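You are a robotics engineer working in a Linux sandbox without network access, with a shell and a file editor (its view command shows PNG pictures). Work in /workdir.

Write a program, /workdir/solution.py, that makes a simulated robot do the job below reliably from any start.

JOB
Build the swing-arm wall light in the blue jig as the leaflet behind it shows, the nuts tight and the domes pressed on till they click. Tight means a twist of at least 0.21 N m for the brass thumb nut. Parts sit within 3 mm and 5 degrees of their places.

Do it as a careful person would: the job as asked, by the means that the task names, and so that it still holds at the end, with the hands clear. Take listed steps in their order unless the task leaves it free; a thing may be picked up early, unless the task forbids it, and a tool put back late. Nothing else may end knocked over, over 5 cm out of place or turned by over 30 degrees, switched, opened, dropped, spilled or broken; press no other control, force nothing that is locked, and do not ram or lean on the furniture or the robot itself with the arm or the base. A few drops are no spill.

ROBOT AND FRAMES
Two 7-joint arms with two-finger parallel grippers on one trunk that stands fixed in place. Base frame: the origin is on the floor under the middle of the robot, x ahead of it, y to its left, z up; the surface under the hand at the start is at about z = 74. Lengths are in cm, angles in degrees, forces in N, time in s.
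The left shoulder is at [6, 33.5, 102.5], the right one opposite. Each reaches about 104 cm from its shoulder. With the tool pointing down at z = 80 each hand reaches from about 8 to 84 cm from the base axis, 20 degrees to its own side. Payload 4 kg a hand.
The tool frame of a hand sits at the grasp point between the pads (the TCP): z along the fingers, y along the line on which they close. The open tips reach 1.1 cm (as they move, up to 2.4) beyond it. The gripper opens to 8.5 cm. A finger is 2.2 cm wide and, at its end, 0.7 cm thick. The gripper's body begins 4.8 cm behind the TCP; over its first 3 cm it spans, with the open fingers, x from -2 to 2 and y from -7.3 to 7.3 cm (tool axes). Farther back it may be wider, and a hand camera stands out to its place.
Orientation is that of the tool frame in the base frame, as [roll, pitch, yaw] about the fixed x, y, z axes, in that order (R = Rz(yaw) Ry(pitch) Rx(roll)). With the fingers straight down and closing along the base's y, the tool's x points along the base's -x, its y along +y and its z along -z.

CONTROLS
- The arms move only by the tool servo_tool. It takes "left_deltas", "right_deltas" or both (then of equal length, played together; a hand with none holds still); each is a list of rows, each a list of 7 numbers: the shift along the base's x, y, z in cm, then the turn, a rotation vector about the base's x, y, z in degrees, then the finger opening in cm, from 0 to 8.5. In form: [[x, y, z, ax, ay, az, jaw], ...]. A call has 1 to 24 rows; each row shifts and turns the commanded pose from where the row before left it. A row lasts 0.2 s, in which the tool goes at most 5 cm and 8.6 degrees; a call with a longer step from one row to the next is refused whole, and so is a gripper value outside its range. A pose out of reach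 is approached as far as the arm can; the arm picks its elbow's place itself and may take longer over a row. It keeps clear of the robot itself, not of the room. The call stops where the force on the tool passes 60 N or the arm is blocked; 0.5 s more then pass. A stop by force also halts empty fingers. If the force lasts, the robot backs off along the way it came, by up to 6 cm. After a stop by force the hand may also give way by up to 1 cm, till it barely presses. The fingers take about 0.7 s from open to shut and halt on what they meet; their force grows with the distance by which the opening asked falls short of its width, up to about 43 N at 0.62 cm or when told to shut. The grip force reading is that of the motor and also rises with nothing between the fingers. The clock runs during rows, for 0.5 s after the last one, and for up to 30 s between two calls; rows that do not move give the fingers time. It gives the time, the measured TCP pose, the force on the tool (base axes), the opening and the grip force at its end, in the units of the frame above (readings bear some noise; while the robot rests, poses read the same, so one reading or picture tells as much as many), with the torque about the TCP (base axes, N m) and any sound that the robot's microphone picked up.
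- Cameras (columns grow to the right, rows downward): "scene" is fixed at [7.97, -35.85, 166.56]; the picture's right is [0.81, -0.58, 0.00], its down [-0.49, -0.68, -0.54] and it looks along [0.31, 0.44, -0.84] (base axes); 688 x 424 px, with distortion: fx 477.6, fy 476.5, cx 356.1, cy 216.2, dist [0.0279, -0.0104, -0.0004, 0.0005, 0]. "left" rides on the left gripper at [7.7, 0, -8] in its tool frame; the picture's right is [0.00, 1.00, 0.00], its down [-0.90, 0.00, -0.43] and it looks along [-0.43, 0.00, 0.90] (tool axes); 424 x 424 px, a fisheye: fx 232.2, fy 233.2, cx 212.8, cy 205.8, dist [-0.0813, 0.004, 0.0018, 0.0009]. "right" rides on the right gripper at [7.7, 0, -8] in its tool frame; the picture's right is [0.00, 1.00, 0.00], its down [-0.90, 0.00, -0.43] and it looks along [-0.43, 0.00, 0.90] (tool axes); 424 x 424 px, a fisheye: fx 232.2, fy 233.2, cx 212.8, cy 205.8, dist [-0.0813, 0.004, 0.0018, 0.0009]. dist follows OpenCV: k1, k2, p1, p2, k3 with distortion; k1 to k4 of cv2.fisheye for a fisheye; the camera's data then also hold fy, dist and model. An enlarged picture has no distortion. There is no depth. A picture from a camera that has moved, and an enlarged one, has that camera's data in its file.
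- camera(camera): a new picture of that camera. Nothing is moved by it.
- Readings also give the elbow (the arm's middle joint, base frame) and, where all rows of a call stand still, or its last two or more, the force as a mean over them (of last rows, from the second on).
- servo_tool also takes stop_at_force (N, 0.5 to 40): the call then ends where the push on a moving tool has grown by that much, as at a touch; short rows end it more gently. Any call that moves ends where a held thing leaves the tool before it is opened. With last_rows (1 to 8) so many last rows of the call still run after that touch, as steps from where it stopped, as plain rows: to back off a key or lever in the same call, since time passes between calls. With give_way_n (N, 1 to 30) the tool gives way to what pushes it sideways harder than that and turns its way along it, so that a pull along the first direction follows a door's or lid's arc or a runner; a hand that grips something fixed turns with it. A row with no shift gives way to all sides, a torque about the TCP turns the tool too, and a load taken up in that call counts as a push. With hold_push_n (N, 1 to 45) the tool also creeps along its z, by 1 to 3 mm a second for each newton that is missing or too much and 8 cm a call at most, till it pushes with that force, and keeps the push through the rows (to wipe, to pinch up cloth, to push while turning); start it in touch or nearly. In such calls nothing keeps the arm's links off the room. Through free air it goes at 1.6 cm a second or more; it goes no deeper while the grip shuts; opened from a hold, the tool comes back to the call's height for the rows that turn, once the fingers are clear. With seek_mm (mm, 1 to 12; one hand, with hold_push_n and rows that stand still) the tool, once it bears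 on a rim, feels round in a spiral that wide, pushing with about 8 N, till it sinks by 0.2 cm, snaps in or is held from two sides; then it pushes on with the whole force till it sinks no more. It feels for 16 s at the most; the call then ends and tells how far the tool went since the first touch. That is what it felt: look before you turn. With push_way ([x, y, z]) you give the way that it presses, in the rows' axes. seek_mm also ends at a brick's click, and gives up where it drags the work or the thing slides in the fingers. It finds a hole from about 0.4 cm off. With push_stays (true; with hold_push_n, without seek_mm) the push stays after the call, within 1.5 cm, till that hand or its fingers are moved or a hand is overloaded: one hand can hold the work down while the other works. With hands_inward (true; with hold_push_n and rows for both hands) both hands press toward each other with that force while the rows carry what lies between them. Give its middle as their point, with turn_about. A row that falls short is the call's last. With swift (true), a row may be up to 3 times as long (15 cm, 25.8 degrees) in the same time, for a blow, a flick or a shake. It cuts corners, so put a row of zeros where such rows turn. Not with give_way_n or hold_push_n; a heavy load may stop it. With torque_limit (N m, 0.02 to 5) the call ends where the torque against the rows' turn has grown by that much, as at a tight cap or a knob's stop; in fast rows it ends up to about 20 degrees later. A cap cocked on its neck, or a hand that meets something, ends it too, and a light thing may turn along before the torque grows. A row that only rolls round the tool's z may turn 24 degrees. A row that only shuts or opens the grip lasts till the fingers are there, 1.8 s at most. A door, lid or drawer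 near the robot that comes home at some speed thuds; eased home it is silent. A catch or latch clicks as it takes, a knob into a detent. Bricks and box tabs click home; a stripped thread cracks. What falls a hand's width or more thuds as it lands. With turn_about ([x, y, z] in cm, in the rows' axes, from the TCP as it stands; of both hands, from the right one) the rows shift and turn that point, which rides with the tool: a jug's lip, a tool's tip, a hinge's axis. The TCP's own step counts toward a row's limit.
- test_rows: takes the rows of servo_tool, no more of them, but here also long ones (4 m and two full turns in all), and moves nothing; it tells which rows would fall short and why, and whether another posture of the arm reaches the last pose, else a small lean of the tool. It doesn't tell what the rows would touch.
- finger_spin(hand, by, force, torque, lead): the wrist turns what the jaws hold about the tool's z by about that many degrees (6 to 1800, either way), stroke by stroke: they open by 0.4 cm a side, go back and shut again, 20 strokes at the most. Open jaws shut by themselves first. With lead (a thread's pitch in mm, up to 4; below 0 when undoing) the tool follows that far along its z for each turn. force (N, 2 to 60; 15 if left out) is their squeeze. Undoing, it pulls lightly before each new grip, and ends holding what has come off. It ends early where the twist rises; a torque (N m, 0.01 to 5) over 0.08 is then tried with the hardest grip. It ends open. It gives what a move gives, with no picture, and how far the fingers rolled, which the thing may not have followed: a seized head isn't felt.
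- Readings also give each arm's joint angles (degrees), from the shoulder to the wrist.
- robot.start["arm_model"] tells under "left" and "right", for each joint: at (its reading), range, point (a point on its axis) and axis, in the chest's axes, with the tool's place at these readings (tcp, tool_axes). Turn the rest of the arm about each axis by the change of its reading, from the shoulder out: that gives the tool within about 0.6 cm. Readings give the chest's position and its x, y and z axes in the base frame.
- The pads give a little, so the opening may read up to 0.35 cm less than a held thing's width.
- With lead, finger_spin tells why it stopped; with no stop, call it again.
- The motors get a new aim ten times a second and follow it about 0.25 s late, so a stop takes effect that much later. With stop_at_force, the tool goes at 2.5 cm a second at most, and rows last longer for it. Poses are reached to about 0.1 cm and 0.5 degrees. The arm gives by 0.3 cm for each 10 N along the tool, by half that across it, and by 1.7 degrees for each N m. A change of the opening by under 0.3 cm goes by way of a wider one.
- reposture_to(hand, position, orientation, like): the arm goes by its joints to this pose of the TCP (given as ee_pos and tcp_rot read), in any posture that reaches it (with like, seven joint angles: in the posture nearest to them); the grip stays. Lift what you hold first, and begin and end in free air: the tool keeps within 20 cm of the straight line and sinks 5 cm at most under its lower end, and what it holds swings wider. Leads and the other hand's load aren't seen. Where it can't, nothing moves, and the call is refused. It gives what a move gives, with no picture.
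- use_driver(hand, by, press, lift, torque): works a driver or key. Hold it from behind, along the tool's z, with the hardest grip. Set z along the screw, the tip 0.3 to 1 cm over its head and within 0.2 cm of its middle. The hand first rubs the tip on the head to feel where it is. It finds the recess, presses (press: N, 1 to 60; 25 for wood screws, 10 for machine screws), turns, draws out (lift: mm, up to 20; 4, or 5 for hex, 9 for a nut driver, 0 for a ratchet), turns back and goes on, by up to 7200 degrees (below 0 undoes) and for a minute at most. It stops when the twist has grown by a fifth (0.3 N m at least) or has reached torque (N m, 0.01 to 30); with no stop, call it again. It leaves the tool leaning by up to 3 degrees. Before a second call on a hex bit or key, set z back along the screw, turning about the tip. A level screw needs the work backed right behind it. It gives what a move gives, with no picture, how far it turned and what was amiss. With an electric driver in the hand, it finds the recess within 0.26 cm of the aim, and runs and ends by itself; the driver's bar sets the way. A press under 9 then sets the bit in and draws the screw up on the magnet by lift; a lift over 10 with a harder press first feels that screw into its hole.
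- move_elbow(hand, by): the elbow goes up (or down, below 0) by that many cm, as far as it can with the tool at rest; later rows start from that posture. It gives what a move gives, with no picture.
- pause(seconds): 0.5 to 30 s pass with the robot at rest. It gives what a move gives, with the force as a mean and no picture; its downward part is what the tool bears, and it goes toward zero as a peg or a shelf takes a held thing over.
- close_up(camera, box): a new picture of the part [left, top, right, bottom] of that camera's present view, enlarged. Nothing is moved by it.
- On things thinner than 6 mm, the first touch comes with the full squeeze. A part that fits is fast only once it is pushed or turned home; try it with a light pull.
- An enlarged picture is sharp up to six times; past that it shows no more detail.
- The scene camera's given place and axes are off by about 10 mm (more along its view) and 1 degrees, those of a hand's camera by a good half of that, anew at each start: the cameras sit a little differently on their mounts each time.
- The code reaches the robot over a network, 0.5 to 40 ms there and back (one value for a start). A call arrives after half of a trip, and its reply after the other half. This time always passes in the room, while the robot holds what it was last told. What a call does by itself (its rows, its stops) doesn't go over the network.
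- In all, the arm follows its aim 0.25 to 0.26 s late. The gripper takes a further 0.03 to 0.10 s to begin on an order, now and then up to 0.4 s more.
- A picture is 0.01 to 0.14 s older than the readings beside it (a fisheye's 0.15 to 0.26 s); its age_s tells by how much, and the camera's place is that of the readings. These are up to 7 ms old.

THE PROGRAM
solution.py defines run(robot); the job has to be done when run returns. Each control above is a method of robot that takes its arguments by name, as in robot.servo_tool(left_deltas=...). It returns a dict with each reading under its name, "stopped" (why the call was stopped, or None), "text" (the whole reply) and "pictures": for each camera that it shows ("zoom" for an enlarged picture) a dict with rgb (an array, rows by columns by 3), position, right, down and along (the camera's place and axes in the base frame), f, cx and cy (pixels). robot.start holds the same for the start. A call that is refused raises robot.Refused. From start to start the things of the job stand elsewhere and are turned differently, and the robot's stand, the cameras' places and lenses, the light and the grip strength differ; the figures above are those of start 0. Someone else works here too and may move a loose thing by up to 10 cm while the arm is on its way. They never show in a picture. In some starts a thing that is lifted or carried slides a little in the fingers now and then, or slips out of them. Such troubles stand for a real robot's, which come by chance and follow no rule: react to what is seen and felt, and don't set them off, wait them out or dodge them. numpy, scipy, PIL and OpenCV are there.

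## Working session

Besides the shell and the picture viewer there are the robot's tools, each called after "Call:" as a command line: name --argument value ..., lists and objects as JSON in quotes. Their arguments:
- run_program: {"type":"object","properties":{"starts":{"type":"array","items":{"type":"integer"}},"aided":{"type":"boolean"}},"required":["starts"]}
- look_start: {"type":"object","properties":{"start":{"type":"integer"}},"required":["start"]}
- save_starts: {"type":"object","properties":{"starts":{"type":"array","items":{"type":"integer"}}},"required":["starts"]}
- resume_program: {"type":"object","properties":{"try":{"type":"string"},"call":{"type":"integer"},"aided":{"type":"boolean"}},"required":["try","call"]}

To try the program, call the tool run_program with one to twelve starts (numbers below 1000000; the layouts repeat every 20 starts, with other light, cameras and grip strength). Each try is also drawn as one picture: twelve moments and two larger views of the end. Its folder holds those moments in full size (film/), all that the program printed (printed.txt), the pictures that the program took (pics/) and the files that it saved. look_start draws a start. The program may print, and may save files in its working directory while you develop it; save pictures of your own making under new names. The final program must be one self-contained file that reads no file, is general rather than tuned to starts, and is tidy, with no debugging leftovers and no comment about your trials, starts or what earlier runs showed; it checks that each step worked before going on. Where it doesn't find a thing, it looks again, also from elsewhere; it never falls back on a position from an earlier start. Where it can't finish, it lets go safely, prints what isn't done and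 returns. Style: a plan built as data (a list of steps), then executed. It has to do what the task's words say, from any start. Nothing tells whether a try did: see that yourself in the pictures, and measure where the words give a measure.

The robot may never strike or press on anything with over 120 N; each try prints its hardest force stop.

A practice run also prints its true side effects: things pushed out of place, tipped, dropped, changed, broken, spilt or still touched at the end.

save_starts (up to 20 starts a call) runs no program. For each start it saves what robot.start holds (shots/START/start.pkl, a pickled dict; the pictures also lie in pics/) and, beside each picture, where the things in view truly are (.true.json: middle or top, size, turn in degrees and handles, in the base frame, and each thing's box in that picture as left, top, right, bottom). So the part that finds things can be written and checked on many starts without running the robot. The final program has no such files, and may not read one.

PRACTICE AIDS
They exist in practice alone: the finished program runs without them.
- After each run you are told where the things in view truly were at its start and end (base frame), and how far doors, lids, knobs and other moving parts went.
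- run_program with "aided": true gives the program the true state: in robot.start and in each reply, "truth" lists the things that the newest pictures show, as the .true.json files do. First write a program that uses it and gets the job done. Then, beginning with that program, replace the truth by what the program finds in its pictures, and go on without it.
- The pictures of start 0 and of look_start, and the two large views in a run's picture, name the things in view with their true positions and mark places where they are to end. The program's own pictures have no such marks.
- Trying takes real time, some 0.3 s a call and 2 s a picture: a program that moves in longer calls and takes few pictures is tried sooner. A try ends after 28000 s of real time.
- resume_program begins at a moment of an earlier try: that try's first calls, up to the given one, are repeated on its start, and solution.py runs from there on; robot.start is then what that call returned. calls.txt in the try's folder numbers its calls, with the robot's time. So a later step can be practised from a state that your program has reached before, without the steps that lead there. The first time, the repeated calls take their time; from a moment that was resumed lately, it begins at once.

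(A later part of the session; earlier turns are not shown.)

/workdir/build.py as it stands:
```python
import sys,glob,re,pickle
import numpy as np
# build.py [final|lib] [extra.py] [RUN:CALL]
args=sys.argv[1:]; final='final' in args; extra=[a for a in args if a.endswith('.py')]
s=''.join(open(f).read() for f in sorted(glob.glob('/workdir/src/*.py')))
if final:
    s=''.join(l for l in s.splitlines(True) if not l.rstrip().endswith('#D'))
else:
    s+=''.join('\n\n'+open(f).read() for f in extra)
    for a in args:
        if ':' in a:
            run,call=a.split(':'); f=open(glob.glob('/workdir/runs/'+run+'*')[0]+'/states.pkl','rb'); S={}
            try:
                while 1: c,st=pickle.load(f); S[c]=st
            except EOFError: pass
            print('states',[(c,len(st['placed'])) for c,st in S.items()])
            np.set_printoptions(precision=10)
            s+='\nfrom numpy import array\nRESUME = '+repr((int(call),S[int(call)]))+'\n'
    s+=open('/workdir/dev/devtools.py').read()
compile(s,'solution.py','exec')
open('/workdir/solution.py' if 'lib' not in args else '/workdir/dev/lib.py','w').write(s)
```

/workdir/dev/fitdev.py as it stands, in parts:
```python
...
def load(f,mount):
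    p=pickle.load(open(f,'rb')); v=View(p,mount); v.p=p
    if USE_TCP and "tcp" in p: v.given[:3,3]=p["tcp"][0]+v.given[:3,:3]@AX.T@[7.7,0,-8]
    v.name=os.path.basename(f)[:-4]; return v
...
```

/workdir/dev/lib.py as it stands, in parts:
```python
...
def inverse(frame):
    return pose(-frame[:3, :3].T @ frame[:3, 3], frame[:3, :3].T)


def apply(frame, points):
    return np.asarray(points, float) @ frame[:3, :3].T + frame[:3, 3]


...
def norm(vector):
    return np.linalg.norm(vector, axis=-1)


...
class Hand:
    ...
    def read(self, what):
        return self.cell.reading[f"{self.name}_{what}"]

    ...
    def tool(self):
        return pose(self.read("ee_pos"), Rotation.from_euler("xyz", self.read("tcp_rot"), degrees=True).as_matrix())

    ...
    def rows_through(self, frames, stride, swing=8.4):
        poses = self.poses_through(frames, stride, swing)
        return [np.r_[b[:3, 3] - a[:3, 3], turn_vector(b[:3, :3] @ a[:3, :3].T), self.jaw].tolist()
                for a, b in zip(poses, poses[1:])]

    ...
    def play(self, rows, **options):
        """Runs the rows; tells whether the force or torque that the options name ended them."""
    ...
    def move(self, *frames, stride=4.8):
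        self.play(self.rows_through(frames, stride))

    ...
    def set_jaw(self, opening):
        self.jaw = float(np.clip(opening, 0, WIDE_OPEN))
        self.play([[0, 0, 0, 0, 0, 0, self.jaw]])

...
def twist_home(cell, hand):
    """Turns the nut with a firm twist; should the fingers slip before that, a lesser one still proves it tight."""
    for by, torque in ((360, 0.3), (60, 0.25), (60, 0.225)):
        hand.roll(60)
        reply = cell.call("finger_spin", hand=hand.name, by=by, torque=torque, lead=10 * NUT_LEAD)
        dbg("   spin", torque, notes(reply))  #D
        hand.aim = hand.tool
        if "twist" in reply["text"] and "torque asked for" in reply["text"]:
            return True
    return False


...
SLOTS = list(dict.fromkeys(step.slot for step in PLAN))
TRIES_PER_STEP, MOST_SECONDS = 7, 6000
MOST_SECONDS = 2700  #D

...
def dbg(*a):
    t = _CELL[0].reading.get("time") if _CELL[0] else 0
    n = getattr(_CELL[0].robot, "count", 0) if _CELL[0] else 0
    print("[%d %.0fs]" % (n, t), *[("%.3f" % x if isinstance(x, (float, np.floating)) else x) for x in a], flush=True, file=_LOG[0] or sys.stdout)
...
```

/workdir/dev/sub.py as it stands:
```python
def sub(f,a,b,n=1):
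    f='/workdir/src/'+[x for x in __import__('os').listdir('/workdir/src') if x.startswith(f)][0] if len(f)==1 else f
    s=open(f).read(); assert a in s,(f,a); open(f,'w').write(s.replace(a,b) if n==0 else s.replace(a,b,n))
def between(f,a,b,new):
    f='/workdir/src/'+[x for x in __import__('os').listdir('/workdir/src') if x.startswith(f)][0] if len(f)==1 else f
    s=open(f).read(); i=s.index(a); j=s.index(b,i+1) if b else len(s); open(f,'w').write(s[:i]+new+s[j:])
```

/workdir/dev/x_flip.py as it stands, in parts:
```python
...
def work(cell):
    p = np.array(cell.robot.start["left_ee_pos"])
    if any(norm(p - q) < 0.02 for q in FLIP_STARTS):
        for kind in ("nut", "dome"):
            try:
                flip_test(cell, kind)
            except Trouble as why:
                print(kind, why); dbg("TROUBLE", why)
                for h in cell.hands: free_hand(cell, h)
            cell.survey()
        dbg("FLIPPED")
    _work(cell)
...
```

```bash
cd /workdir; cat > /tmp/p5.py <<'EOF'
exec(open('/workdir/dev/sub.py').read())
sub('g','((360, 0.3), (60, 0.25), (60, 0.225))','((360, 0.3), (360, 0.27), (120, 0.24), (180, 0.22))')
sub('h','MOST_SECONDS = 2700  #D','MOST_SECONDS = 2500  #D')
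EOF
python3 /tmp/p5.py
sed -i 's/for kind in ("nut", "dome"):/for kind in ("dome",):/' dev/x_flip.py
cat > dev/x_drop.py <<'EOF'
DROP_KINDS = ["pivot", "pivot", "pivot", "arm", "lamp", "lamp", "washer", "washer", "bracket", "bracket", "nut", "nut", "dome", "dome"]
_insert, _travel, _DROP = insert, Hand.travel, {}
def insert(cell, hand, slot):
    if "rng" not in _DROP:
        p = np.array(cell.robot.start["left_ee_pos"])
        rng = _DROP["rng"] = np.random.default_rng(int(abs(p @ [100, 1000, 10])) + int(cell.jig[2, 3] * 1e4) % 97)
        flip = any(norm(p - q) < 0.02 for q in globals().get("FLIP_STARTS", []))
        _DROP["slots"] = [rng.choice([i for i, s in enumerate(SLOTS) if s.kind == k]) for k in rng.choice(DROP_KINDS, 2 if flip else 4, replace=False)]
        dbg("DROPS planned", [SLOTS[i][:2] for i in _DROP["slots"]])
    if SLOTS.index(slot) in _DROP["slots"]:
        _DROP["slots"].remove(SLOTS.index(slot)); _DROP["now"] = True
    return _insert(cell, hand, slot)
def travel(self, goal):
    if not (_DROP.get("now") and self.load):
        return _travel(self, goal)
    _DROP["now"] = False
    frames = []
    self.move = lambda *f, stride=0: frames.extend(f)
    _travel(self, goal); del self.move
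    rows = self.rows_through(frames, 3.5)
    k = max(int(len(rows) * _DROP["rng"].uniform(0.1, 1.0)), 1)
    wide = min(self.read("opening") + 1.0, 8.5)
    rows = rows[:k] + [r[:6] + [wide] for r in (rows[k:] + [[0.0] * 7] * 4)[:4]]
    load, self.load = self.load, None
    try: self.play(rows)
    except Trouble as why: dbg("   (drop)", why)
    dbg("DROPPED", load.kind, "at", apply(inverse(self.cell.jig), self.tool[:3, 3]))
    self.set_jaw(0); self.load = load
    self.move(goal)
Hand.travel = travel
EOF
python3 build.py dev/x_flip.py dev/x_drop.py
```

```text
(no output)
```

Call:
run_program --starts '[0,3,24,25,28,29,30,34,36,37,38,41]' --aided true

```text
start 0: the program ran to its end; ended at 1696 s after 1123 calls; force stops 0; side effects: none; picture: runs/026_start0/film.png
truly, at the start (base frame, cm): short twin-rod arm middle [50.3, 36.0, 76.1], turned -180.0 degrees; short twin-rod arm middle [50.3, -17.0, 76.1], turned -180.0 degrees; black wall bracket middle [57.6, 49.4, 76.5], turned 150.0 degrees; black lamp head middle [47.5, -28.5, 77.0], turned 143.0 degrees; flat-sided brass pivot middle [43.4, 42.3, 78.3], turned -7.0 degrees; red friction washer middle [37.0, 28.0, 76.6], turned -90.0 degrees; flat-sided brass pivot middle [43.7, 20.7, 78.3], turned -90.0 degrees; red friction washer middle [37.0, 20.7, 76.6], turned -90.0 degrees; flat-sided brass pivot middle [43.7, 13.4, 78.3], turned -90.0 degrees; red friction washer middle [37.0, 13.4, 76.6], turned -90.0 degrees; brass thumb nut middle [34.9, 7.1, 75.8], turned 77.0 degrees; brass dome middle [43.5, 5.6, 76.3], turned -90.0 degrees; brass thumb nut middle [36.7, -1.7, 75.8], turned -90.0 degrees; brass dome middle [43.5, -1.7, 76.3], turned -90.0 degrees; brass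 thumb nut middle [36.7, -9.0, 75.8], turned -90.0 degrees; brass dome middle [43.5, -9.0, 76.3], turned -90.0 degrees
truly, at the end (base frame, cm): short twin-rod arm middle [55.7, 17.8, 79.4], turned 115.0 degrees; short twin-rod arm middle [55.6, 1.2, 81.6], turned -115.0 degrees; black wall bracket middle [54.7, 26.7, 81.6], turned -91.0 degrees; black lamp head middle [56.3, -7.6, 79.4], turned -90.0 degrees; flat-sided brass pivot middle [59.5, 9.5, 81.0], turned -93.0 degrees; red friction washer middle [51.5, 26.7, 80.5], turned -90.0 degrees; flat-sided brass pivot middle [51.5, 26.7, 81.0], turned -92.0 degrees; red friction washer middle [59.5, 9.5, 80.5], turned -90.0 degrees; flat-sided brass pivot middle [51.5, -7.7, 81.0], turned -93.0 degrees; red friction washer middle [51.5, -7.6, 80.5], turned -88.0 degrees; brass thumb nut middle [51.5, 26.7, 83.1], turned 61.0 degrees; brass dome middle [51.5, 26.7, 83.8], turned -89.0 degrees; brass thumb nut middle [59.5, 9.5, 83.1], turned -103.0 degrees; brass dome middle [51.5, -7.7, 83.8], turned -93.0 degrees; brass thumb nut middle [51.5, -7.7, 83.1], turned -108.0 degrees; brass dome middle [37.4, -26.6, 76.3], turned 80.0 degrees
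put on the pivot (left): the pivot has slipped out of the fingers
put on the nut (middle): the nut cannot be made out in the fingers
put on the nut (middle): the nut has slipped out of the fingers
put on the dome (left): the dome is not where it was
put on the dome (middle): no dome is seen that can be gripped and brought to its place
put on the dome (middle): no dome is seen that can be gripped and brought to its place
put on the dome (middle): no dome is seen that can be gripped and brought to its place
put on the dome (middle): no dome is seen that can be gripped and brought to its place
put on the dome (middle): no dome is seen that can be gripped and brought to its place
put on the dome (middle): no dome is seen that can be gripped and brought to its place
put on the dome (middle): no dome is seen that can be gripped and brought to its place
not done: put on the dome (middle)
not done: press the dome (middle)
real time 2260 s, cpu 222 s, 211 views

start 3: the program ran to its end; ended at 2473 s after 1547 calls; force stops 0; side effects: sw dome2 on the floor; picture: runs/026_start3/film.png
truly, at the start (base frame, cm): short twin-rod arm middle [55.3, 21.0, 76.1], turned -180.0 degrees; short twin-rod arm middle [55.3, -32.0, 76.1], turned -180.0 degrees; black wall bracket middle [58.2, 33.2, 77.1], turned 72.0 degrees; black lamp head middle [58.0, -51.1, 76.4], turned -18.0 degrees; flat-sided brass pivot middle [39.2, 22.2, 78.3], turned -68.0 degrees; red friction washer middle [42.0, 13.0, 76.6], turned -90.0 degrees; flat-sided brass pivot middle [48.4, 34.1, 78.3], turned -92.0 degrees; red friction washer middle [42.0, 5.7, 76.6], turned -90.0 degrees; flat-sided brass pivot middle [48.7, -1.6, 78.3], turned -90.0 degrees; red friction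 washer middle [42.0, -1.6, 76.6], turned -90.0 degrees; brass thumb nut middle [40.0, -9.7, 75.8], turned 33.0 degrees; brass dome middle [48.5, -9.4, 76.3], turned -90.0 degrees; brass thumb nut middle [41.7, -16.7, 75.8], turned -90.0 degrees; brass dome middle [48.5, -16.7, 76.3], turned -90.0 degrees; brass thumb nut middle [41.7, -24.0, 75.8], turned -90.0 degrees; brass dome middle [48.5, -24.0, 76.3], turned -90.0 degrees
truly, at the end (base frame, cm): short twin-rod arm middle [60.6, 2.9, 79.4], turned 115.0 degrees; short twin-rod arm middle [60.5, -13.7, 81.6], turned -115.0 degrees; black wall bracket middle [59.7, 11.7, 81.6], turned -91.0 degrees; black lamp head middle [61.2, -22.6, 79.4], turned -90.0 degrees; flat-sided brass pivot middle [56.5, 11.7, 81.0], turned -92.0 degrees; red friction washer middle [56.4, 11.8, 80.5], turned -91.0 degrees; flat-sided brass pivot middle [64.5, -5.5, 81.0], turned -93.0 degrees; red friction washer middle [64.5, -5.4, 80.5], turned -91.0 degrees; flat-sided brass pivot middle [56.4, -22.6, 81.0], turned -92.0 degrees; red friction washer middle [56.4, -22.6, 80.5], turned -90.0 degrees; brass thumb nut middle [56.5, 11.7, 83.1], turned 45.0 degrees; brass dome middle [56.4, -22.6, 83.8], turned -95.0 degrees; brass thumb nut middle [64.5, -5.5, 83.1], turned -111.0 degrees; brass dome middle [48.4, 6.6, 76.3], turned 146.0 degrees; brass thumb nut middle [56.4, -22.6, 83.1], turned -116.0 degrees; brass dome middle [-1.7, -62.1, 1.1], turned -153.0 degrees
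put on the bracket (left): the bracket has slipped out of the fingers
put on the nut (right): the nut is not where it was
put on the nut (left): the nut has slipped out of the fingers
put on the nut (left): the nut slides over the thread, so it is upside down
put on the nut (middle): the nut has slipped out of the fingers
put on the dome (right): the dome cannot be made out in the fingers
put on the dome (right): the dome has slipped out of the fingers
put on the dome (left): no dome is seen that can be gripped and brought to its place
put on the dome (left): no dome is seen that can be gripped and brought to its place
put on the dome (left): no dome is seen that can be gripped and brought to its place
put on the dome (left): no dome is seen that can be gripped and brought to its place
put on the dome (left): no dome is seen that can be gripped and brought to its place
put on the dome (left): no dome is seen that can be gripped and brought to its place
put on the dome (left): no dome is seen that can be gripped and brought to its place
not done: put on the dome (left)
not done: press the dome (left)
not done: put on the dome (middle)
not done: press the dome (middle)
real time 3273 s, cpu 527 s, 328 views

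start 24: the program ran to its end; ended at 1494 s after 971 calls; force stops 0; side effects: none; picture: runs/026_start24/film.png
truly, at the start (base frame, cm): short twin-rod arm middle [40.3, 26.0, 76.1], turned 180.0 degrees; short twin-rod arm middle [36.5, -27.3, 76.1], turned 178.0 degrees; black wall bracket middle [39.2, 37.9, 76.6], turned -169.0 degrees; black lamp head middle [43.3, -39.8, 76.7], turned -34.0 degrees; flat-sided brass pivot middle [21.7, 25.6, 77.8], turned -32.0 degrees; red friction washer middle [27.0, 18.0, 76.6], turned -90.0 degrees; flat-sided brass pivot middle [28.8, 35.5, 78.3], turned 155.0 degrees; red friction washer middle [27.0, 10.7, 76.6], turned -90.0 degrees; flat-sided brass pivot middle [33.7, 3.4, 78.3], turned -90.0 degrees; red friction washer middle [27.0, 3.4, 76.6], turned -90.0 degrees; brass thumb nut middle [26.7, -4.4, 75.8], turned -90.0 degrees; brass dome middle [33.5, -4.4, 76.3], turned -90.0 degrees; brass thumb nut middle [26.7, -10.1, 75.8], turned -67.0 degrees; brass dome middle [33.5, -11.7, 76.3], turned -90.0 degrees; brass thumb nut middle [27.6, -20.8, 75.8], turned -137.0 degrees; brass dome middle [33.5, -19.0, 76.3], turned -90.0 degrees
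truly, at the end (base frame, cm): short twin-rod arm middle [45.5, 7.9, 79.4], turned 115.0 degrees; short twin-rod arm middle [45.6, -8.7, 81.6], turned -115.0 degrees; black wall bracket middle [44.6, 16.7, 81.6], turned -91.0 degrees; black lamp head middle [46.2, -17.7, 79.4], turned -90.0 degrees; flat-sided brass pivot middle [49.5, -0.4, 81.0], turned 87.0 degrees; red friction washer middle [49.4, -0.4, 80.5], turned -93.0 degrees; flat-sided brass pivot middle [41.5, 16.8, 81.0], turned 87.0 degrees; red friction washer middle [41.5, 16.8, 80.5], turned -104.0 degrees; flat-sided brass pivot middle [41.5, -17.6, 81.0], turned -93.0 degrees; red friction washer middle [41.4, -17.7, 80.5], turned -91.0 degrees; brass thumb nut middle [41.5, 16.8, 83.1], turned -106.0 degrees; brass dome middle [41.5, 16.8, 83.8], turned -95.0 degrees; brass thumb nut middle [41.5, -17.6, 83.1], turned -86.0 degrees; brass dome middle [49.5, -0.4, 83.8], turned -97.0 degrees; brass thumb nut middle [49.5, -0.4, 83.1], turned -155.0 degrees; brass dome middle [41.5, -17.6, 83.8], turned -93.0 degrees
put on the pivot (left): the pivot has slipped out of the fingers
put on the lamp (right): the lamp has slipped out of the fingers
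put on the bracket (left): the bracket has slipped out of the fingers
put on the bracket (left): the bracket has slipped out of the fingers
put on the bracket (left): the bracket has slipped out of the fingers
real time 1944 s, cpu 176 s, 166 views

start 25: the program ran to its end; ended at 1733 s after 1179 calls; force stops 0; side effects: none; picture: runs/026_start25/film.png
truly, at the start (base frame, cm): short twin-rod arm middle [50.3, 36.0, 76.1], turned -180.0 degrees; short twin-rod arm middle [50.3, -17.0, 76.1], turned -180.0 degrees; black wall bracket middle [48.3, 47.2, 77.5], turned -92.0 degrees; black lamp head middle [56.8, -29.9, 77.0], turned -156.0 degrees; flat-sided brass pivot middle [31.4, 35.0, 77.8], turned -31.0 degrees; red friction washer middle [37.0, 28.0, 76.6], turned -90.0 degrees; flat-sided brass pivot middle [43.7, 20.7, 78.3], turned -90.0 degrees; red friction washer middle [37.0, 20.7, 76.6], turned -90.0 degrees; flat-sided brass pivot middle [43.7, 13.4, 78.3], turned -90.0 degrees; red friction washer middle [37.0, 13.4, 76.6], turned -90.0 degrees; brass thumb nut middle [36.7, 5.6, 75.8], turned -90.0 degrees; brass dome middle [43.5, 5.6, 76.3], turned -90.0 degrees; brass thumb nut middle [36.7, -1.7, 75.8], turned -90.0 degrees; brass dome middle [43.5, -1.7, 76.3], turned -90.0 degrees; brass thumb nut middle [36.7, -9.0, 75.8], turned -90.0 degrees; brass dome middle [43.5, -9.0, 76.3], turned -90.0 degrees
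truly, at the end (base frame, cm): short twin-rod arm middle [55.6, 17.9, 79.4], turned 115.0 degrees; short twin-rod arm middle [55.5, 1.2, 81.6], turned -115.0 degrees; black wall bracket middle [54.6, 26.8, 81.6], turned -91.0 degrees; black lamp head middle [56.3, -7.6, 79.4], turned -90.0 degrees; flat-sided brass pivot middle [59.5, 9.6, 81.0], turned -93.0 degrees; red friction washer middle [51.5, 26.8, 80.5], turned -92.0 degrees; flat-sided brass pivot middle [51.5, 26.8, 81.0], turned -92.0 degrees; red friction washer middle [59.5, 9.6, 80.5], turned -91.0 degrees; flat-sided brass pivot middle [51.5, -7.7, 81.0], turned -92.0 degrees; red friction washer middle [51.4, -7.7, 80.5], turned -142.0 degrees; brass thumb nut middle [51.5, 26.8, 83.1], turned -105.0 degrees; brass dome middle [51.5, 26.8, 83.8], turned -91.0 degrees; brass thumb nut middle [51.5, -7.7, 83.1], turned -109.0 degrees; brass dome middle [59.5, 9.6, 83.8], turned -88.0 degrees; brass thumb nut middle [59.5, 9.6, 83.1], turned 72.0 degrees; brass dome middle [51.5, -7.7, 83.8], turned -86.0 degrees
put on the arm (left and middle): the arm has slipped out of the fingers
put on the lamp (right): the lamp has slipped out of the fingers
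put on the washer (right): the washer has slipped out of the fingers
put on the bracket (left): the bracket cannot be made out in the fingers
put on the bracket (left): the bracket has slipped out of the fingers
put on the nut (right): the nut has slipped out of the fingers
put on the nut (right): the nut slides over the thread, so it is upside down
put on the nut (left): the nut has slipped out of the fingers
put on the nut (middle): the nut is not where it was
real time 2204 s, cpu 178 s, 215 views

start 28: the program ran to its end; ended at 1769 s after 1182 calls; force stops 0; side effects: none; picture: runs/026_start28/film.png
truly, at the start (base frame, cm): short twin-rod arm middle [50.3, 31.0, 76.1], turned -180.0 degrees; short twin-rod arm middle [50.3, -22.0, 76.1], turned -180.0 degrees; black wall bracket middle [57.4, 44.8, 76.5], turned 142.0 degrees; black lamp head middle [58.3, -38.3, 76.4], turned 44.0 degrees; flat-sided brass pivot middle [33.7, 29.8, 78.3], turned -28.0 degrees; red friction washer middle [37.0, 23.0, 76.6], turned -90.0 degrees; flat-sided brass pivot middle [43.7, 15.7, 78.3], turned -90.0 degrees; red friction washer middle [37.0, 15.7, 76.6], turned -90.0 degrees; flat-sided brass pivot middle [43.7, 8.4, 78.3], turned -90.0 degrees; red friction washer middle [37.0, 8.4, 76.6], turned -90.0 degrees; brass thumb nut middle [36.7, 0.6, 75.8], turned -90.0 degrees; brass dome middle [43.5, 0.6, 76.3], turned -90.0 degrees; brass thumb nut middle [37.0, -4.9, 75.8], turned 8.0 degrees; brass dome middle [43.5, -6.7, 76.3], turned -90.0 degrees; brass thumb nut middle [36.7, -14.0, 75.8], turned -90.0 degrees; brass dome middle [43.5, -14.0, 76.3], turned -90.0 degrees
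truly, at the end (base frame, cm): short twin-rod arm middle [55.5, 12.8, 79.4], turned 115.0 degrees; short twin-rod arm middle [55.5, -3.8, 81.6], turned -115.0 degrees; black wall bracket middle [54.6, 21.7, 81.6], turned -91.0 degrees; black lamp head middle [56.2, -12.7, 79.4], turned -90.0 degrees; flat-sided brass pivot middle [51.5, 21.7, 81.0], turned -92.0 degrees; red friction washer middle [51.5, 21.7, 80.5], turned -92.0 degrees; flat-sided brass pivot middle [59.5, 4.6, 81.0], turned 87.0 degrees; red friction washer middle [59.4, 4.5, 80.5], turned -86.0 degrees; flat-sided brass pivot middle [51.4, -12.7, 81.0], turned 88.0 degrees; red friction washer middle [51.4, -12.7, 80.5], turned -90.0 degrees; brass thumb nut middle [51.5, 21.7, 83.1], turned -102.0 degrees; brass dome middle [51.5, 21.7, 83.8], turned -90.0 degrees; brass thumb nut middle [59.5, 4.6, 83.1], turned -9.0 degrees; brass dome middle [59.5, 4.6, 83.8], turned -89.0 degrees; brass thumb nut middle [51.4, -12.7, 83.1], turned -109.0 degrees; brass dome middle [51.4, -12.7, 83.8], turned -93.0 degrees
put on the pivot (right): the pivot is not where it was
put on the pivot (right): the pivot does not go down into its place
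put on the pivot (left): the pivot cannot be made out in the fingers
put on the pivot (left): the pivot has slipped out of the fingers
put on the lamp (right): the lamp has slipped out of the fingers
put on the bracket (left): the bracket has slipped out of the fingers
put on the nut (left): the nut cannot be made out in the fingers
put on the nut (left): the nut has slipped out of the fingers
put on the dome (middle): the dome has slipped out of the fingers
real time 2394 s, cpu 249 s, 206 views

start 29: the program ran to its end; ended at 996 s after 556 calls; force stops 0; side effects: none; picture: runs/026_start29/film.png
truly, at the start (base frame, cm): short twin-rod arm middle [40.3, 21.0, 76.1], turned -180.0 degrees; short twin-rod arm middle [40.3, -32.0, 76.1], turned -180.0 degrees; black wall bracket middle [39.1, 36.7, 76.5], turned 5.0 degrees; black lamp head middle [43.6, -48.7, 76.4], turned 47.0 degrees; flat-sided brass pivot middle [33.7, 13.0, 78.3], turned -90.0 degrees; red friction washer middle [27.0, 13.0, 76.6], turned -90.0 degrees; flat-sided brass pivot middle [33.7, 5.7, 78.3], turned -90.0 degrees; red friction washer middle [27.0, 5.7, 76.6], turned -90.0 degrees; flat-sided brass pivot middle [33.7, -1.6, 78.3], turned -90.0 degrees; red friction washer middle [27.0, -1.6, 76.6], turned -90.0 degrees; brass thumb nut middle [26.7, -9.4, 75.8], turned -90.0 degrees; brass dome middle [33.5, -9.4, 76.3], turned -90.0 degrees; brass thumb nut middle [26.7, -16.7, 75.8], turned -90.0 degrees; brass dome middle [33.5, -16.7, 76.3], turned -90.0 degrees; brass thumb nut middle [26.7, -24.0, 75.8], turned -90.0 degrees; brass dome middle [33.5, -24.0, 76.3], turned -90.0 degrees
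truly, at the end (base frame, cm): short twin-rod arm middle [40.3, 21.0, 76.1], turned -180.0 degrees; short twin-rod arm middle [40.3, -32.0, 76.1], turned -180.0 degrees; black wall bracket middle [39.1, 36.7, 76.5], turned 5.0 degrees; black lamp head middle [43.5, -48.8, 76.4], turned 47.0 degrees; flat-sided brass pivot middle [41.5, 11.7, 81.0], turned -91.0 degrees; red friction washer middle [27.0, 13.0, 76.6], turned -90.0 degrees; flat-sided brass pivot middle [41.2, -4.2, 77.6], turned -94.0 degrees; red friction washer middle [27.0, 5.7, 76.6], turned -90.0 degrees; flat-sided brass pivot middle [41.5, -22.8, 81.0], turned -90.0 degrees; red friction washer middle [27.0, -1.6, 76.6], turned -90.0 degrees; brass thumb nut middle [26.7, -9.4, 75.8], turned -90.0 degrees; brass dome middle [33.5, -9.4, 76.3], turned -90.0 degrees; brass thumb nut middle [26.7, -16.7, 75.8], turned -90.0 degrees; brass dome middle [33.5, -16.7, 76.3], turned -90.0 degrees; brass thumb nut middle [26.7, -24.0, 75.8], turned -90.0 degrees; brass dome middle [33.5, -24.0, 76.3], turned -90.0 degrees
put on the pivot (middle): the pivot cannot be made out in the fingers
put on the pivot (middle): the pivot has slipped out of the fingers
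put on the pivot (middle): no pivot is seen that can be gripped and brought to its place
put on the pivot (middle): the pivot is not where it was
put on the pivot (middle): the pivot is not where it was
put on the pivot (middle): the pivot is not where it was
put on the pivot (middle): the pivot is not where it was
not done: put on the pivot (middle)
not done: put on the arm (left and middle)
not done: put on the lamp (right)
not done: put on the washer (right)
not done: put on the washer (left)
not done: put on the washer (middle)
not done: put on the bracket (left)
not done: put on the arm (right and middle)
not done: put on the nut (right)
not done: tighten the nut (right)
not done: put on the nut (left)
not done: tighten the nut (left)
not done: put on the nut (middle)
not done: tighten the nut (middle)
not done: put on the dome (right)
not done: press the dome (right)
not done: put on the dome (left)
not done: press the dome (left)
not done: put on the dome (middle)
not done: press the dome (middle)
real time 4492 s, cpu 2814 s, 160 views

start 30: the program ran to its end; ended at 1436 s after 941 calls; force stops 0; side effects: none; picture: runs/026_start30/film.png
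truly, at the start (base frame, cm): short twin-rod arm middle [50.3, 36.0, 76.1], turned -180.0 degrees; short twin-rod arm middle [50.3, -17.0, 76.1], turned -180.0 degrees; black wall bracket middle [62.1, 48.5, 76.6], turned 139.0 degrees; black lamp head middle [52.3, -33.1, 76.4], turned 38.0 degrees; flat-sided brass pivot middle [40.1, 44.9, 78.3], turned -81.0 degrees; red friction washer middle [37.0, 28.0, 76.6], turned -90.0 degrees; flat-sided brass pivot middle [43.7, 20.7, 78.3], turned -90.0 degrees; red friction washer middle [37.0, 20.7, 76.6], turned -90.0 degrees; flat-sided brass pivot middle [31.6, 37.3, 77.8], turned -64.0 degrees; red friction washer middle [37.0, 13.4, 76.6], turned -90.0 degrees; brass thumb nut middle [36.7, 5.6, 75.8], turned -90.0 degrees; brass dome middle [43.5, 5.6, 76.3], turned -90.0 degrees; brass thumb nut middle [36.7, -1.7, 75.8], turned -90.0 degrees; brass dome middle [43.5, -1.7, 76.3], turned -90.0 degrees; brass thumb nut middle [35.7, -7.4, 75.8], turned -12.0 degrees; brass dome middle [43.5, -9.0, 76.3], turned -90.0 degrees
truly, at the end (base frame, cm): short twin-rod arm middle [55.6, 17.8, 79.4], turned 115.0 degrees; short twin-rod arm middle [55.5, 1.2, 81.6], turned -115.0 degrees; black wall bracket middle [54.7, 26.7, 81.6], turned -90.0 degrees; black lamp head middle [56.2, -7.6, 79.4], turned 90.0 degrees; flat-sided brass pivot middle [51.5, 26.7, 81.0], turned -93.0 degrees; red friction washer middle [51.5, 26.7, 80.5], turned -124.0 degrees; flat-sided brass pivot middle [51.5, -7.7, 81.0], turned -92.0 degrees; red friction washer middle [59.5, 9.5, 80.5], turned -91.0 degrees; flat-sided brass pivot middle [59.5, 9.6, 81.0], turned 87.0 degrees; red friction washer middle [51.4, -7.6,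 80.5], turned -92.0 degrees; brass thumb nut middle [51.5, 26.7, 83.1], turned -109.0 degrees; brass dome middle [51.5, 26.7, 83.8], turned -91.0 degrees; brass thumb nut middle [59.5, 9.6, 83.1], turned 31.0 degrees; brass dome middle [59.5, 9.6, 83.8], turned -87.0 degrees; brass thumb nut middle [51.5, -7.7, 83.1], turned -29.0 degrees; brass dome middle [51.5, -7.7, 83.8], turned -90.0 degrees
put on the pivot (middle): the pivot has slipped out of the fingers
put on the lamp (right): the lamp has slipped out of the fingers
put on the washer (right): the washer has slipped out of the fingers
put on the nut (middle): the nut cannot be made out in the fingers
put on the nut (middle): the nut has slipped out of the fingers
real time 2051 s, cpu 178 s, 156 views

start 34: the program ran to its end; ended at 1635 s after 963 calls; force stops 0; side effects: none; picture: runs/026_start34/film.png
truly, at the start (base frame, cm): short twin-rod arm middle [50.3, 26.0, 76.1], turned -180.0 degrees; short twin-rod arm middle [50.3, -27.0, 76.1], turned -180.0 degrees; black wall bracket middle [45.9, 39.7, 76.6], turned 119.0 degrees; black lamp head middle [57.9, -40.9, 76.5], turned -34.0 degrees; flat-sided brass pivot middle [43.7, 18.0, 78.3], turned -90.0 degrees; red friction washer middle [37.0, 18.0, 76.6], turned -90.0 degrees; flat-sided brass pivot middle [43.7, 10.7, 78.3], turned -90.0 degrees; red friction washer middle [37.0, 10.7, 76.6], turned -90.0 degrees; flat-sided brass pivot middle [43.7, 3.4, 78.3], turned -90.0 degrees; red friction washer middle [37.0, 3.4, 76.6], turned -90.0 degrees; brass thumb nut middle [35.4, -6.0, 75.8], turned 5.0 degrees; brass dome middle [43.5, -4.4, 76.3], turned -90.0 degrees; brass thumb nut middle [36.7,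 -11.7, 75.8], turned -90.0 degrees; brass dome middle [43.5, -11.7, 76.3], turned -90.0 degrees; brass thumb nut middle [34.9, -17.3, 75.8], turned -98.0 degrees; brass dome middle [43.5, -19.0, 76.3], turned -90.0 degrees
truly, at the end (base frame, cm): short twin-rod arm middle [55.6, 7.9, 79.4], turned 115.0 degrees; short twin-rod arm middle [55.6, -8.8, 81.6], turned -115.0 degrees; black wall bracket middle [54.8, 16.7, 81.6], turned -92.0 degrees; black lamp head middle [56.3, -17.6, 79.4], turned -90.0 degrees; flat-sided brass pivot middle [51.5, 16.8, 81.0], turned -93.0 degrees; red friction washer middle [51.6, 16.8, 80.5], turned -89.0 degrees; flat-sided brass pivot middle [59.5, -0.4, 81.0], turned -93.0 degrees; red friction washer middle [51.4, -17.6, 80.5], turned -96.0 degrees; flat-sided brass pivot middle [51.5, -17.7, 81.0], turned -93.0 degrees; red friction washer middle [59.5, -0.4, 80.5], turned -89.0 degrees; brass thumb nut middle [51.5, 16.8, 83.1], turned -6.0 degrees; brass dome middle [51.5, 16.8, 83.8], turned -88.0 degrees; brass thumb nut middle [51.5, -17.7, 83.1], turned -107.0 degrees; brass dome middle [59.5, -0.4, 83.8], turned -98.0 degrees; brass thumb nut middle [59.5, -0.4, 83.1], turned -113.0 degrees; brass dome middle [51.5, -17.7, 83.8], turned -94.0 degrees
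put on the pivot (middle): the pivot cannot be made out in the fingers
put on the pivot (middle): the pivot has slipped out of the fingers
put on the washer (right): the washer has slipped out of the fingers
put on the nut (left): the nut has slipped out of the fingers
put on the dome (right): the dome cannot be made out in the fingers
put on the dome (right): the dome has slipped out of the fingers
real time 2199 s, cpu 163 s, 163 views

start 36: the program ran to its end; ended at 861 s after 534 calls; force stops 0; side effects: none; picture: runs/026_start36/film.png
truly, at the start (base frame, cm): short twin-rod arm middle [55.3, 36.0, 76.1], turned -180.0 degrees; short twin-rod arm middle [55.3, -17.0, 76.1], turned -180.0 degrees; black wall bracket middle [63.1, 47.4, 76.7], turned 163.0 degrees; black lamp head middle [67.0, -29.3, 76.7], turned -26.0 degrees; flat-sided brass pivot middle [40.8, 42.5, 78.3], turned 2.0 degrees; red friction washer middle [42.0, 28.0, 76.6], turned -90.0 degrees; flat-sided brass pivot middle [48.7, 20.7, 78.3], turned -90.0 degrees; red friction washer middle [42.0, 20.7, 76.6], turned -90.0 degrees; flat-sided brass pivot middle [36.3, 34.2, 77.7], turned -76.0 degrees; red friction washer middle [42.0, 13.4, 76.6], turned -90.0 degrees; brass thumb nut middle [41.7, 5.6, 75.8], turned -90.0 degrees; brass dome middle [48.5, 5.6, 76.3], turned -90.0 degrees; brass thumb nut middle [40.8, -3.0, 75.8], turned 120.0 degrees; brass dome middle [48.5, -1.7, 76.3], turned -90.0 degrees; brass thumb nut middle [41.7, -9.0, 75.8], turned -90.0 degrees; brass dome middle [48.5, -9.0, 76.3], turned -90.0 degrees
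truly, at the end (base frame, cm): short twin-rod arm middle [60.6, 17.9, 79.4], turned 115.0 degrees; short twin-rod arm middle [55.3, -17.0, 76.1], turned -180.0 degrees; black wall bracket middle [63.1, 47.4, 76.7], turned 163.0 degrees; black lamp head middle [61.1, -8.3, 80.3], turned -77.0 degrees; flat-sided brass pivot middle [56.5, 26.8, 81.0], turned -90.0 degrees; red friction washer middle [42.0, 28.0, 76.6], turned -90.0 degrees; flat-sided brass pivot middle [56.5, -7.6, 81.0], turned -90.0 degrees; red friction washer middle [42.0, 20.7, 76.6], turned -90.0 degrees; flat-sided brass pivot middle [64.4, 9.6, 81.0], turned -90.0 degrees; red friction washer middle [42.0, 13.4, 76.6], turned -90.0 degrees; brass thumb nut middle [41.7, 5.6, 75.8], turned -90.0 degrees; brass dome middle [48.5, 5.6, 76.3], turned -90.0 degrees; brass thumb nut middle [40.8, -3.0, 75.8], turned 120.0 degrees; brass dome middle [48.5, -1.7, 76.3], turned -90.0 degrees; brass thumb nut middle [41.7, -9.0, 75.8], turned -90.0 degrees; brass dome middle [48.5, -9.0, 76.3], turned -90.0 degrees
put on the pivot (middle): the pivot has slipped out of the fingers
put on the lamp (right): the lamp cannot be made out in the fingers
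put on the lamp (right): the lamp has slipped out of the fingers
put on the lamp (right): no lamp is seen that can be gripped and brought to its place
put on the lamp (right): no lamp is seen that can be gripped and brought to its place
put on the lamp (right): no lamp is seen that can be gripped and brought to its place
put on the lamp (right): no lamp is seen that can be gripped and brought to its place
put on the lamp (right): no lamp is seen that can be gripped and brought to its place
not done: put on the lamp (right)
not done: put on the washer (right)
not done: put on the washer (left)
not done: put on the washer (middle)
not done: put on the bracket (left)
not done: put on the arm (right and middle)
not done: put on the nut (right)
not done: tighten the nut (right)
not done: put on the nut (left)
not done: tighten the nut (left)
not done: put on the nut (middle)
not done: tighten the nut (middle)
not done: put on the dome (right)
not done: press the dome (right)
not done: put on the dome (left)
not done: press the dome (left)
not done: put on the dome (middle)
not done: press the dome (middle)
real time 4348 s, cpu 2613 s, 131 views

start 37: the program ran to its end; ended at 1373 s after 907 calls; force stops 0; side effects: none; picture: runs/026_start37/film.png
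truly, at the start (base frame, cm): short twin-rod arm middle [50.3, 31.0, 76.1], turned 180.0 degrees; short twin-rod arm middle [50.3, -22.0, 76.1], turned 180.0 degrees; black wall bracket middle [50.7, 39.5, 78.0], turned -90.0 degrees; black lamp head middle [45.2, -35.4, 76.6], turned -117.0 degrees; flat-sided brass pivot middle [40.0, 38.8, 78.3], turned -8.0 degrees; red friction washer middle [37.0, 23.0, 76.6], turned -90.0 degrees; flat-sided brass pivot middle [31.7, 30.7, 77.8], turned 33.0 degrees; red friction washer middle [37.0, 15.7, 76.6], turned -90.0 degrees; flat-sided brass pivot middle [43.7, 8.4, 78.3], turned -90.0 degrees; red friction washer middle [37.0, 8.4, 76.6], turned -90.0 degrees; brass thumb nut middle [38.3, 0.2, 75.8], turned -167.0 degrees; brass dome middle [43.5, 0.6, 76.3], turned -90.0 degrees; brass thumb nut middle [36.7, -6.7, 75.8], turned -90.0 degrees; brass dome middle [43.5, -6.7, 76.3], turned -90.0 degrees; brass thumb nut middle [36.7, -14.0, 75.8], turned -90.0 degrees; brass dome middle [43.5, -14.0, 76.3], turned -90.0 degrees
truly, at the end (base frame, cm): short twin-rod arm middle [55.6, 12.9, 79.4], turned 115.0 degrees; short twin-rod arm middle [55.6, -3.8, 81.6], turned -115.0 degrees; black wall bracket middle [54.7, 21.7, 81.6], turned -91.0 degrees; black lamp head middle [56.3, -12.7, 79.4], turned -90.0 degrees; flat-sided brass pivot middle [51.5, 21.7, 81.0], turned -92.0 degrees; red friction washer middle [51.5, 21.7, 80.5], turned -92.0 degrees; flat-sided brass pivot middle [59.5, 4.6, 81.0], turned -93.0 degrees; red friction washer middle [59.5, 4.5, 80.5], turned -89.0 degrees; flat-sided brass pivot middle [51.5, -12.6, 81.0], turned -92.0 degrees; red friction washer middle [51.5, -12.7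, 80.5], turned -90.0 degrees; brass thumb nut middle [51.5, 21.7, 83.1], turned 175.0 degrees; brass dome middle [51.5, 21.7, 83.8], turned -95.0 degrees; brass thumb nut middle [59.5, 4.6, 83.1], turned -106.0 degrees; brass dome middle [59.5, 4.6, 83.8], turned -92.0 degrees; brass thumb nut middle [51.5, -12.6, 83.1], turned -107.0 degrees; brass dome middle [51.5, -12.6, 83.8], turned -83.0 degrees
put on the pivot (right): the pivot cannot be made out in the fingers
put on the pivot (right): the pivot has slipped out of the fingers
put on the pivot (left): the pivot cannot be made out in the fingers
put on the pivot (left): the pivot has slipped out of the fingers
put on the bracket (left): the bracket has slipped out of the fingers
put on the nut (middle): the nut has slipped out of the fingers
real time 1935 s, cpu 225 s, 149 views

start 38: the program ran to its end; ended at 1302 s after 869 calls; force stops 0; side effects: none; picture: runs/026_start38/film.png
truly, at the start (base frame, cm): short twin-rod arm middle [55.3, 31.0, 76.1], turned -180.0 degrees; short twin-rod arm middle [55.3, -22.0, 76.1], turned -180.0 degrees; black wall bracket middle [52.3, 49.2, 76.5], turned 176.0 degrees; black lamp head middle [47.3, -34.8, 76.6], turned -123.0 degrees; flat-sided brass pivot middle [59.7, 47.6, 77.1], turned -21.0 degrees; red friction washer middle [42.0, 23.0, 76.6], turned -90.0 degrees; flat-sided brass pivot middle [36.4, 31.2, 77.6], turned -92.0 degrees; red friction washer middle [42.0, 15.7, 76.6], turned -90.0 degrees; flat-sided brass pivot middle [48.8, 10.9, 78.3], turned -48.0 degrees; red friction washer middle [42.0, 8.4, 76.6], turned -90.0 degrees; brass thumb nut middle [41.7, 0.6, 75.8], turned -90.0 degrees; brass dome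 middle [48.5, 0.6, 76.3], turned -90.0 degrees; brass thumb nut middle [41.1, -5.6, 75.8], turned -66.0 degrees; brass dome middle [48.5, -6.7, 76.3], turned -90.0 degrees; brass thumb nut middle [42.6, -15.9, 75.8], turned 104.0 degrees; brass dome middle [48.5, -14.0, 76.3], turned -90.0 degrees
truly, at the end (base frame, cm): short twin-rod arm middle [60.6, 12.9, 79.4], turned 115.0 degrees; short twin-rod arm middle [60.5, -3.7, 81.6], turned -115.0 degrees; black wall bracket middle [59.6, 21.8, 81.6], turned -91.0 degrees; black lamp head middle [61.2, -12.6, 79.4], turned -90.0 degrees; flat-sided brass pivot middle [56.5, 21.8, 81.0], turned -93.0 degrees; red friction washer middle [64.4, 4.6, 80.5], turned -94.0 degrees; flat-sided brass pivot middle [64.5, 4.6, 81.0], turned -93.0 degrees; red friction washer middle [56.4, 21.8, 80.5], turned -90.0 degrees; flat-sided brass pivot middle [56.4, -12.6, 81.0], turned -92.0 degrees; red friction washer middle [56.4, -12.6, 80.5], turned -91.0 degrees; brass thumb nut middle [56.5, 21.8, 83.1], turned -102.0 degrees; brass dome middle [56.5, 21.8, 83.8], turned -95.0 degrees; brass thumb nut middle [64.5, 4.6, 83.1], turned -80.0 degrees; brass dome middle [64.5, 4.6, 83.8], turned -86.0 degrees; brass thumb nut middle [56.4, -12.6, 83.1], turned 85.0 degrees; brass dome middle [56.4, -12.6, 83.8], turned -92.0 degrees
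put on the washer (left): the washer has slipped out of the fingers
put on the nut (middle): the nut has slipped out of the fingers
put on the nut (middle): the nut has slipped out of the fingers
put on the dome (right): the dome has slipped out of the fingers
real time 1657 s, cpu 103 s, 139 views

start 41: the program ran to its end; ended at 2067 s after 1320 calls; force stops 0; side effects: none; picture: runs/026_start41/film.png
truly, at the start (base frame, cm): short twin-rod arm middle [40.3, 31.0, 76.1], turned 180.0 degrees; short twin-rod arm middle [40.3, -22.0, 76.1], turned 180.0 degrees; black wall bracket middle [46.9, 42.9, 76.7], turned -152.0 degrees; black lamp head middle [43.7, -34.0, 76.6], turned 135.0 degrees; flat-sided brass pivot middle [33.7, 23.0, 78.3], turned -90.0 degrees; red friction washer middle [27.0, 23.0, 76.6], turned -90.0 degrees; flat-sided brass pivot middle [33.7, 15.7, 78.3], turned -90.0 degrees; red friction washer middle [27.0, 15.7, 76.6], turned -90.0 degrees; flat-sided brass pivot middle [33.7, 8.4, 78.3], turned -90.0 degrees; red friction washer middle [27.0, 8.4, 76.6], turned -90.0 degrees; brass thumb nut middle [25.7, 2.5, 75.8], turned 14.0 degrees; brass dome middle [32.7, 1.6, 76.3], turned -169.0 degrees; brass thumb nut middle [26.7, -6.7, 75.8], turned -90.0 degrees; brass dome middle [33.5, -6.7, 76.3], turned -90.0 degrees; brass thumb nut middle [26.7, -14.0, 75.8], turned -90.0 degrees; brass dome middle [33.5, -14.0, 76.3], turned -90.0 degrees
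truly, at the end (base frame, cm): short twin-rod arm middle [45.7, 12.8, 79.4], turned 115.0 degrees; short twin-rod arm middle [45.6, -3.8, 81.6], turned -115.0 degrees; black wall bracket middle [44.7, 21.7, 81.6], turned -90.0 degrees; black lamp head middle [46.3, -12.6, 79.4], turned -90.0 degrees; flat-sided brass pivot middle [49.5, 4.5, 81.0], turned -93.0 degrees; red friction washer middle [49.6, 4.5, 80.5], turned 66.0 degrees; flat-sided brass pivot middle [41.5, 21.6, 81.0], turned -91.0 degrees; red friction washer middle [41.5, 21.6, 80.5], turned -93.0 degrees; flat-sided brass pivot middle [41.5, -12.7, 81.0], turned -93.0 degrees; red friction washer middle [41.5, -12.6, 80.5], turned -89.0 degrees; brass thumb nut middle [41.5, 21.6, 83.1], turned -4.0 degrees; brass dome middle [41.5, 21.6, 83.8], turned -172.0 degrees; brass thumb nut middle [41.5, -12.7, 83.1], turned -112.0 degrees; brass dome middle [49.5, 4.5, 83.8], turned -89.0 degrees; brass thumb nut middle [49.5, 4.5, 83.1], turned 33.0 degrees; brass dome middle [41.5, -12.7, 83.8], turned -87.0 degrees
put on the pivot (left): the pivot cannot be made out in the fingers
put on the pivot (left): the pivot has slipped out of the fingers
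put on the pivot (middle): the pivot has slipped out of the fingers
put on the lamp (right): the lamp has slipped out of the fingers
put on the arm (right and middle): the arm is not where it was
put on the nut (middle): the nut has slipped out of the fingers
put on the nut (middle): the nut slides over the thread, so it is upside down
real time 2912 s, cpu 420 s, 241 views
```

```bash
cd /workdir; F='settled|track|gripped|stroke |pivot [0-9]|short:'; echo == 29; awk '/DROPPED/{f=1} f' runs/026_start29/log.txt | grep -v -E "settled|gripped|stroke |pivot [0-9]|short:|confirm" | cut -c1-170 | head -50; echo == 36;  awk '/DROPPED lamp/{f=1} f' runs/026_start36/log.txt | grep -v -E "$F|confirm" | cut -c1-170 | head -20
```

```text
== 29
[129 190s] DROPPED pivot at [ 2.8  -0.02 12.5 ]
[132 192s]    held 29 pivot moved [-0.17 -0.04 -0.14] [  2.74  -0.32 -30.08] 0.258
[134 193s]    held 30 pivot moved [-0.23 -0.02 -0.15] [ 4.79 -4.64 -5.55] 0.421
[136 194s]    held 31 pivot moved [-0.05 -0.04 -0.13] [  3.05  -1.72 -29.52] 0.298
[136 194s] TROUBLE put on the pivot (middle) the pivot cannot be made out in the fingers
[137 194s] PUT DOWN pivot [33.51 -1.5  78.37] tilt 0
[138 201s] TROUBLE put on the pivot (middle) the pivot has slipped out of the fingers
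[181 251s]    missing {'pivot': 1} 79
[181 251s]    missing {'pivot': 1} 130
[219 329s]    missing {'pivot': 1} 306
[219 329s]    missing {'pivot': 1} 589
[219 329s]    vs truth: pivot off [21.7 -4.5  0.6] q0.43; UNSEEN pivot [41.2 -4.2 77.6] size [4.8, 3.8, 6.2];
[233 383s]    elbow right -23.050 17.290 -> [ 20.4  -16.9   32.58]
[261 408s]    missing {'pivot': 1} 641
[261 408s]    missing {'pivot': 1} 697
[297 476s]    missing {'pivot': 1} 874
[297 476s]    missing {'pivot': 1} 1152
[297 476s]    vs truth: pivot off [17.9 -6.1  7. ] q0.47; UNSEEN pivot [41.2 -4.2 77.6] size [4.8, 3.8, 6.2];
[298 476s] PICK pivot right [ 59.08 -10.32  84.61] 3.744 3.000 (0, 0, 4.6) 15.000 [ 0. -0.  0.] lean 19
[301 511s]    track 82 pivot [ 59.3  -10.25  84.63] 18.727 -145.962 0.113
[301 511s] TROUBLE put on the pivot (middle) the pivot is not where it was
[315 533s]    elbow right -22.870 17.930 -> [ 20.09 -16.52  33.07]
[343 563s]    missing {'pivot': 1} 1194
[343 563s]    missing {'pivot': 1} 1253
[381 640s]    missing {'pivot': 1} 1420
[381 640s]    missing {'pivot': 1} 1724
[381 640s]    vs truth: pivot off [16.4  1.   2.8] q0.44; UNSEEN pivot [41.2 -4.2 77.6] size [4.8, 3.8, 6.2];
[382 640s] PICK pivot right [ 57.87 -21.77  83.76] 5.084 3.000 (0, 0, 4.6) -135.000 [ 0. -0.  0.] lean 22
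[385 673s]    track 108 pivot [ 57.91 -21.79  83.75] 21.695 -13.831 0.147
[385 673s] TROUBLE put on the pivot (middle) the pivot is not where it was
[399 697s]    elbow right -23.010 18.280 -> [ 20.17 -16.55  33.13]
[427 723s]    missing {'pivot': 1} 1765
[427 723s]    missing {'pivot': 1} 1814
[463 792s]    missing {'pivot': 1} 1974
[463 792s]    missing {'pivot': 1} 2237
[463 792s]    vs truth: pivot off [17.7 -6.2  7.4] q0.47; UNSEEN pivot [41.2 -4.2 77.6] size [4.8, 3.8, 6.2];
[464 792s] PICK pivot right [ 58.9  -10.41  85.01] 3.784 3.000 (0, 0, 4.6) 30.000 [ 0. -0.  0.] lean 20
[467 826s]    track 134 pivot [ 58.99 -10.6   85.03] 20.688 -126.640 0.064
[467 826s] TROUBLE put on the pivot (middle) the pivot is not where it was
[481 850s]    elbow right -22.890 18.310 -> [ 20.15 -16.39  33.5 ]
[509 879s]    missing {'pivot': 1} 2282
[509 879s]    missing {'pivot': 1} 2338
[547 955s]    missing {'pivot': 1} 2521
[547 955s]    missing {'pivot': 1} 2808
[547 955s]    vs truth: pivot off [18.3 -1.  -3.1] q0.52; UNSEEN pivot [41.2 -4.2 77.6] size [4.8, 3.8, 6.2];
[548 955s] PICK pivot right [ 59.79 -23.76  77.9 ] 5.430 3.000 (0, 0, 4.6) -105.000 [ 0. -0.  0.] lean 29
[551 988s]    track 160 pivot [ 59.8  -23.79  77.87] 28.572 -1.258 0.304
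[551 988s] TROUBLE put on the pivot (middle) the pivot is not where it was
[556 996s]    elbow right -33.880 18.930 -> [  7.51 -23.66  34.17]
== 36
[288 418s] DROPPED lamp at [ -1.87 -17.52  15.  ]
[291 420s]    held 64 lamp moved [ 0.1  -0.01  0.02] [-0.08 -1.45  0.36] 0.062
[293 422s]    held 65 lamp moved [-0.44 -0.    0.55] [  0.08 -24.74  -0.69] 0.284
[295 423s]    held 66 lamp moved [ 0.14 -0.02 -0.  ] [-0.07 -1.1   0.77] 0.073
[295 423s] TROUBLE put on the lamp (right) the lamp cannot be made out in the fingers
[296 423s] PUT DOWN lamp [48.5  17.5  77.18] tilt 9
[297 428s] TROUBLE put on the lamp (right) the lamp has slipped out of the fingers
[344 484s]    missing {'lamp': 1} 114
[344 484s]    missing {} 168
[344 484s] survey lamp 0.68 [61.1 -8.3 80.3] 59; washer 0.94 [42.  28.  76.6] 0; washer 0.93 [42.  13.4 76.6] 0; washer 0.89 [42.  20.7 76.6] 0; bracket 0.95 [63.2 47.4 7
[344 484s]    vs truth:
[391 569s]    missing {} 627
[391 569s] survey lamp 0.69 [61.1 -8.3 80.3] 59; washer 0.94 [42.  28.  76.6] 0; washer 0.91 [42.  13.4 76.6] 0; washer 0.88 [42.  20.7 76.6] 0; bracket 0.94 [63.2 47.4 7
[391 569s]    vs truth:
[438 656s]    missing {'lamp': 1} 1086
[438 656s]    missing {} 1140
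[438 656s] survey lamp 0.69 [61.1 -8.3 80.3] 59; washer 0.95 [42.  28.  76.6] 0; washer 0.93 [42.  13.4 76.6] 0; washer 0.89 [42.  20.7 76.6] 0; bracket 0.95 [63.2 47.4 7
[438 656s]    vs truth:
[485 742s]    missing {'lamp': 1} 1598
[485 742s]    missing {} 1656
```

```bash
cd /workdir; ls runs/026_start29/film | tail -4; python3 - <<'EOF'
import cv2,numpy as np,glob
ims=[]
for s in (29,36):
    fs=sorted(glob.glob(f'/workdir/runs/026_start{s}/film/*'))
    for f in fs[-2:]:
        im=cv2.imread(f); ims.append(cv2.resize(im,(700,int(700*im.shape[0]/im.shape[1]))))
h=min(i.shape[0] for i in ims); ims=[i[:h] for i in ims]
cv2.imwrite('/workdir/view/v.png',np.vstack([np.hstack(ims[:2]),np.hstack(ims[2:])]))
EOF
```

```text
08_464s.png
09_596s.png
10_869s.png
11_996s.png
```

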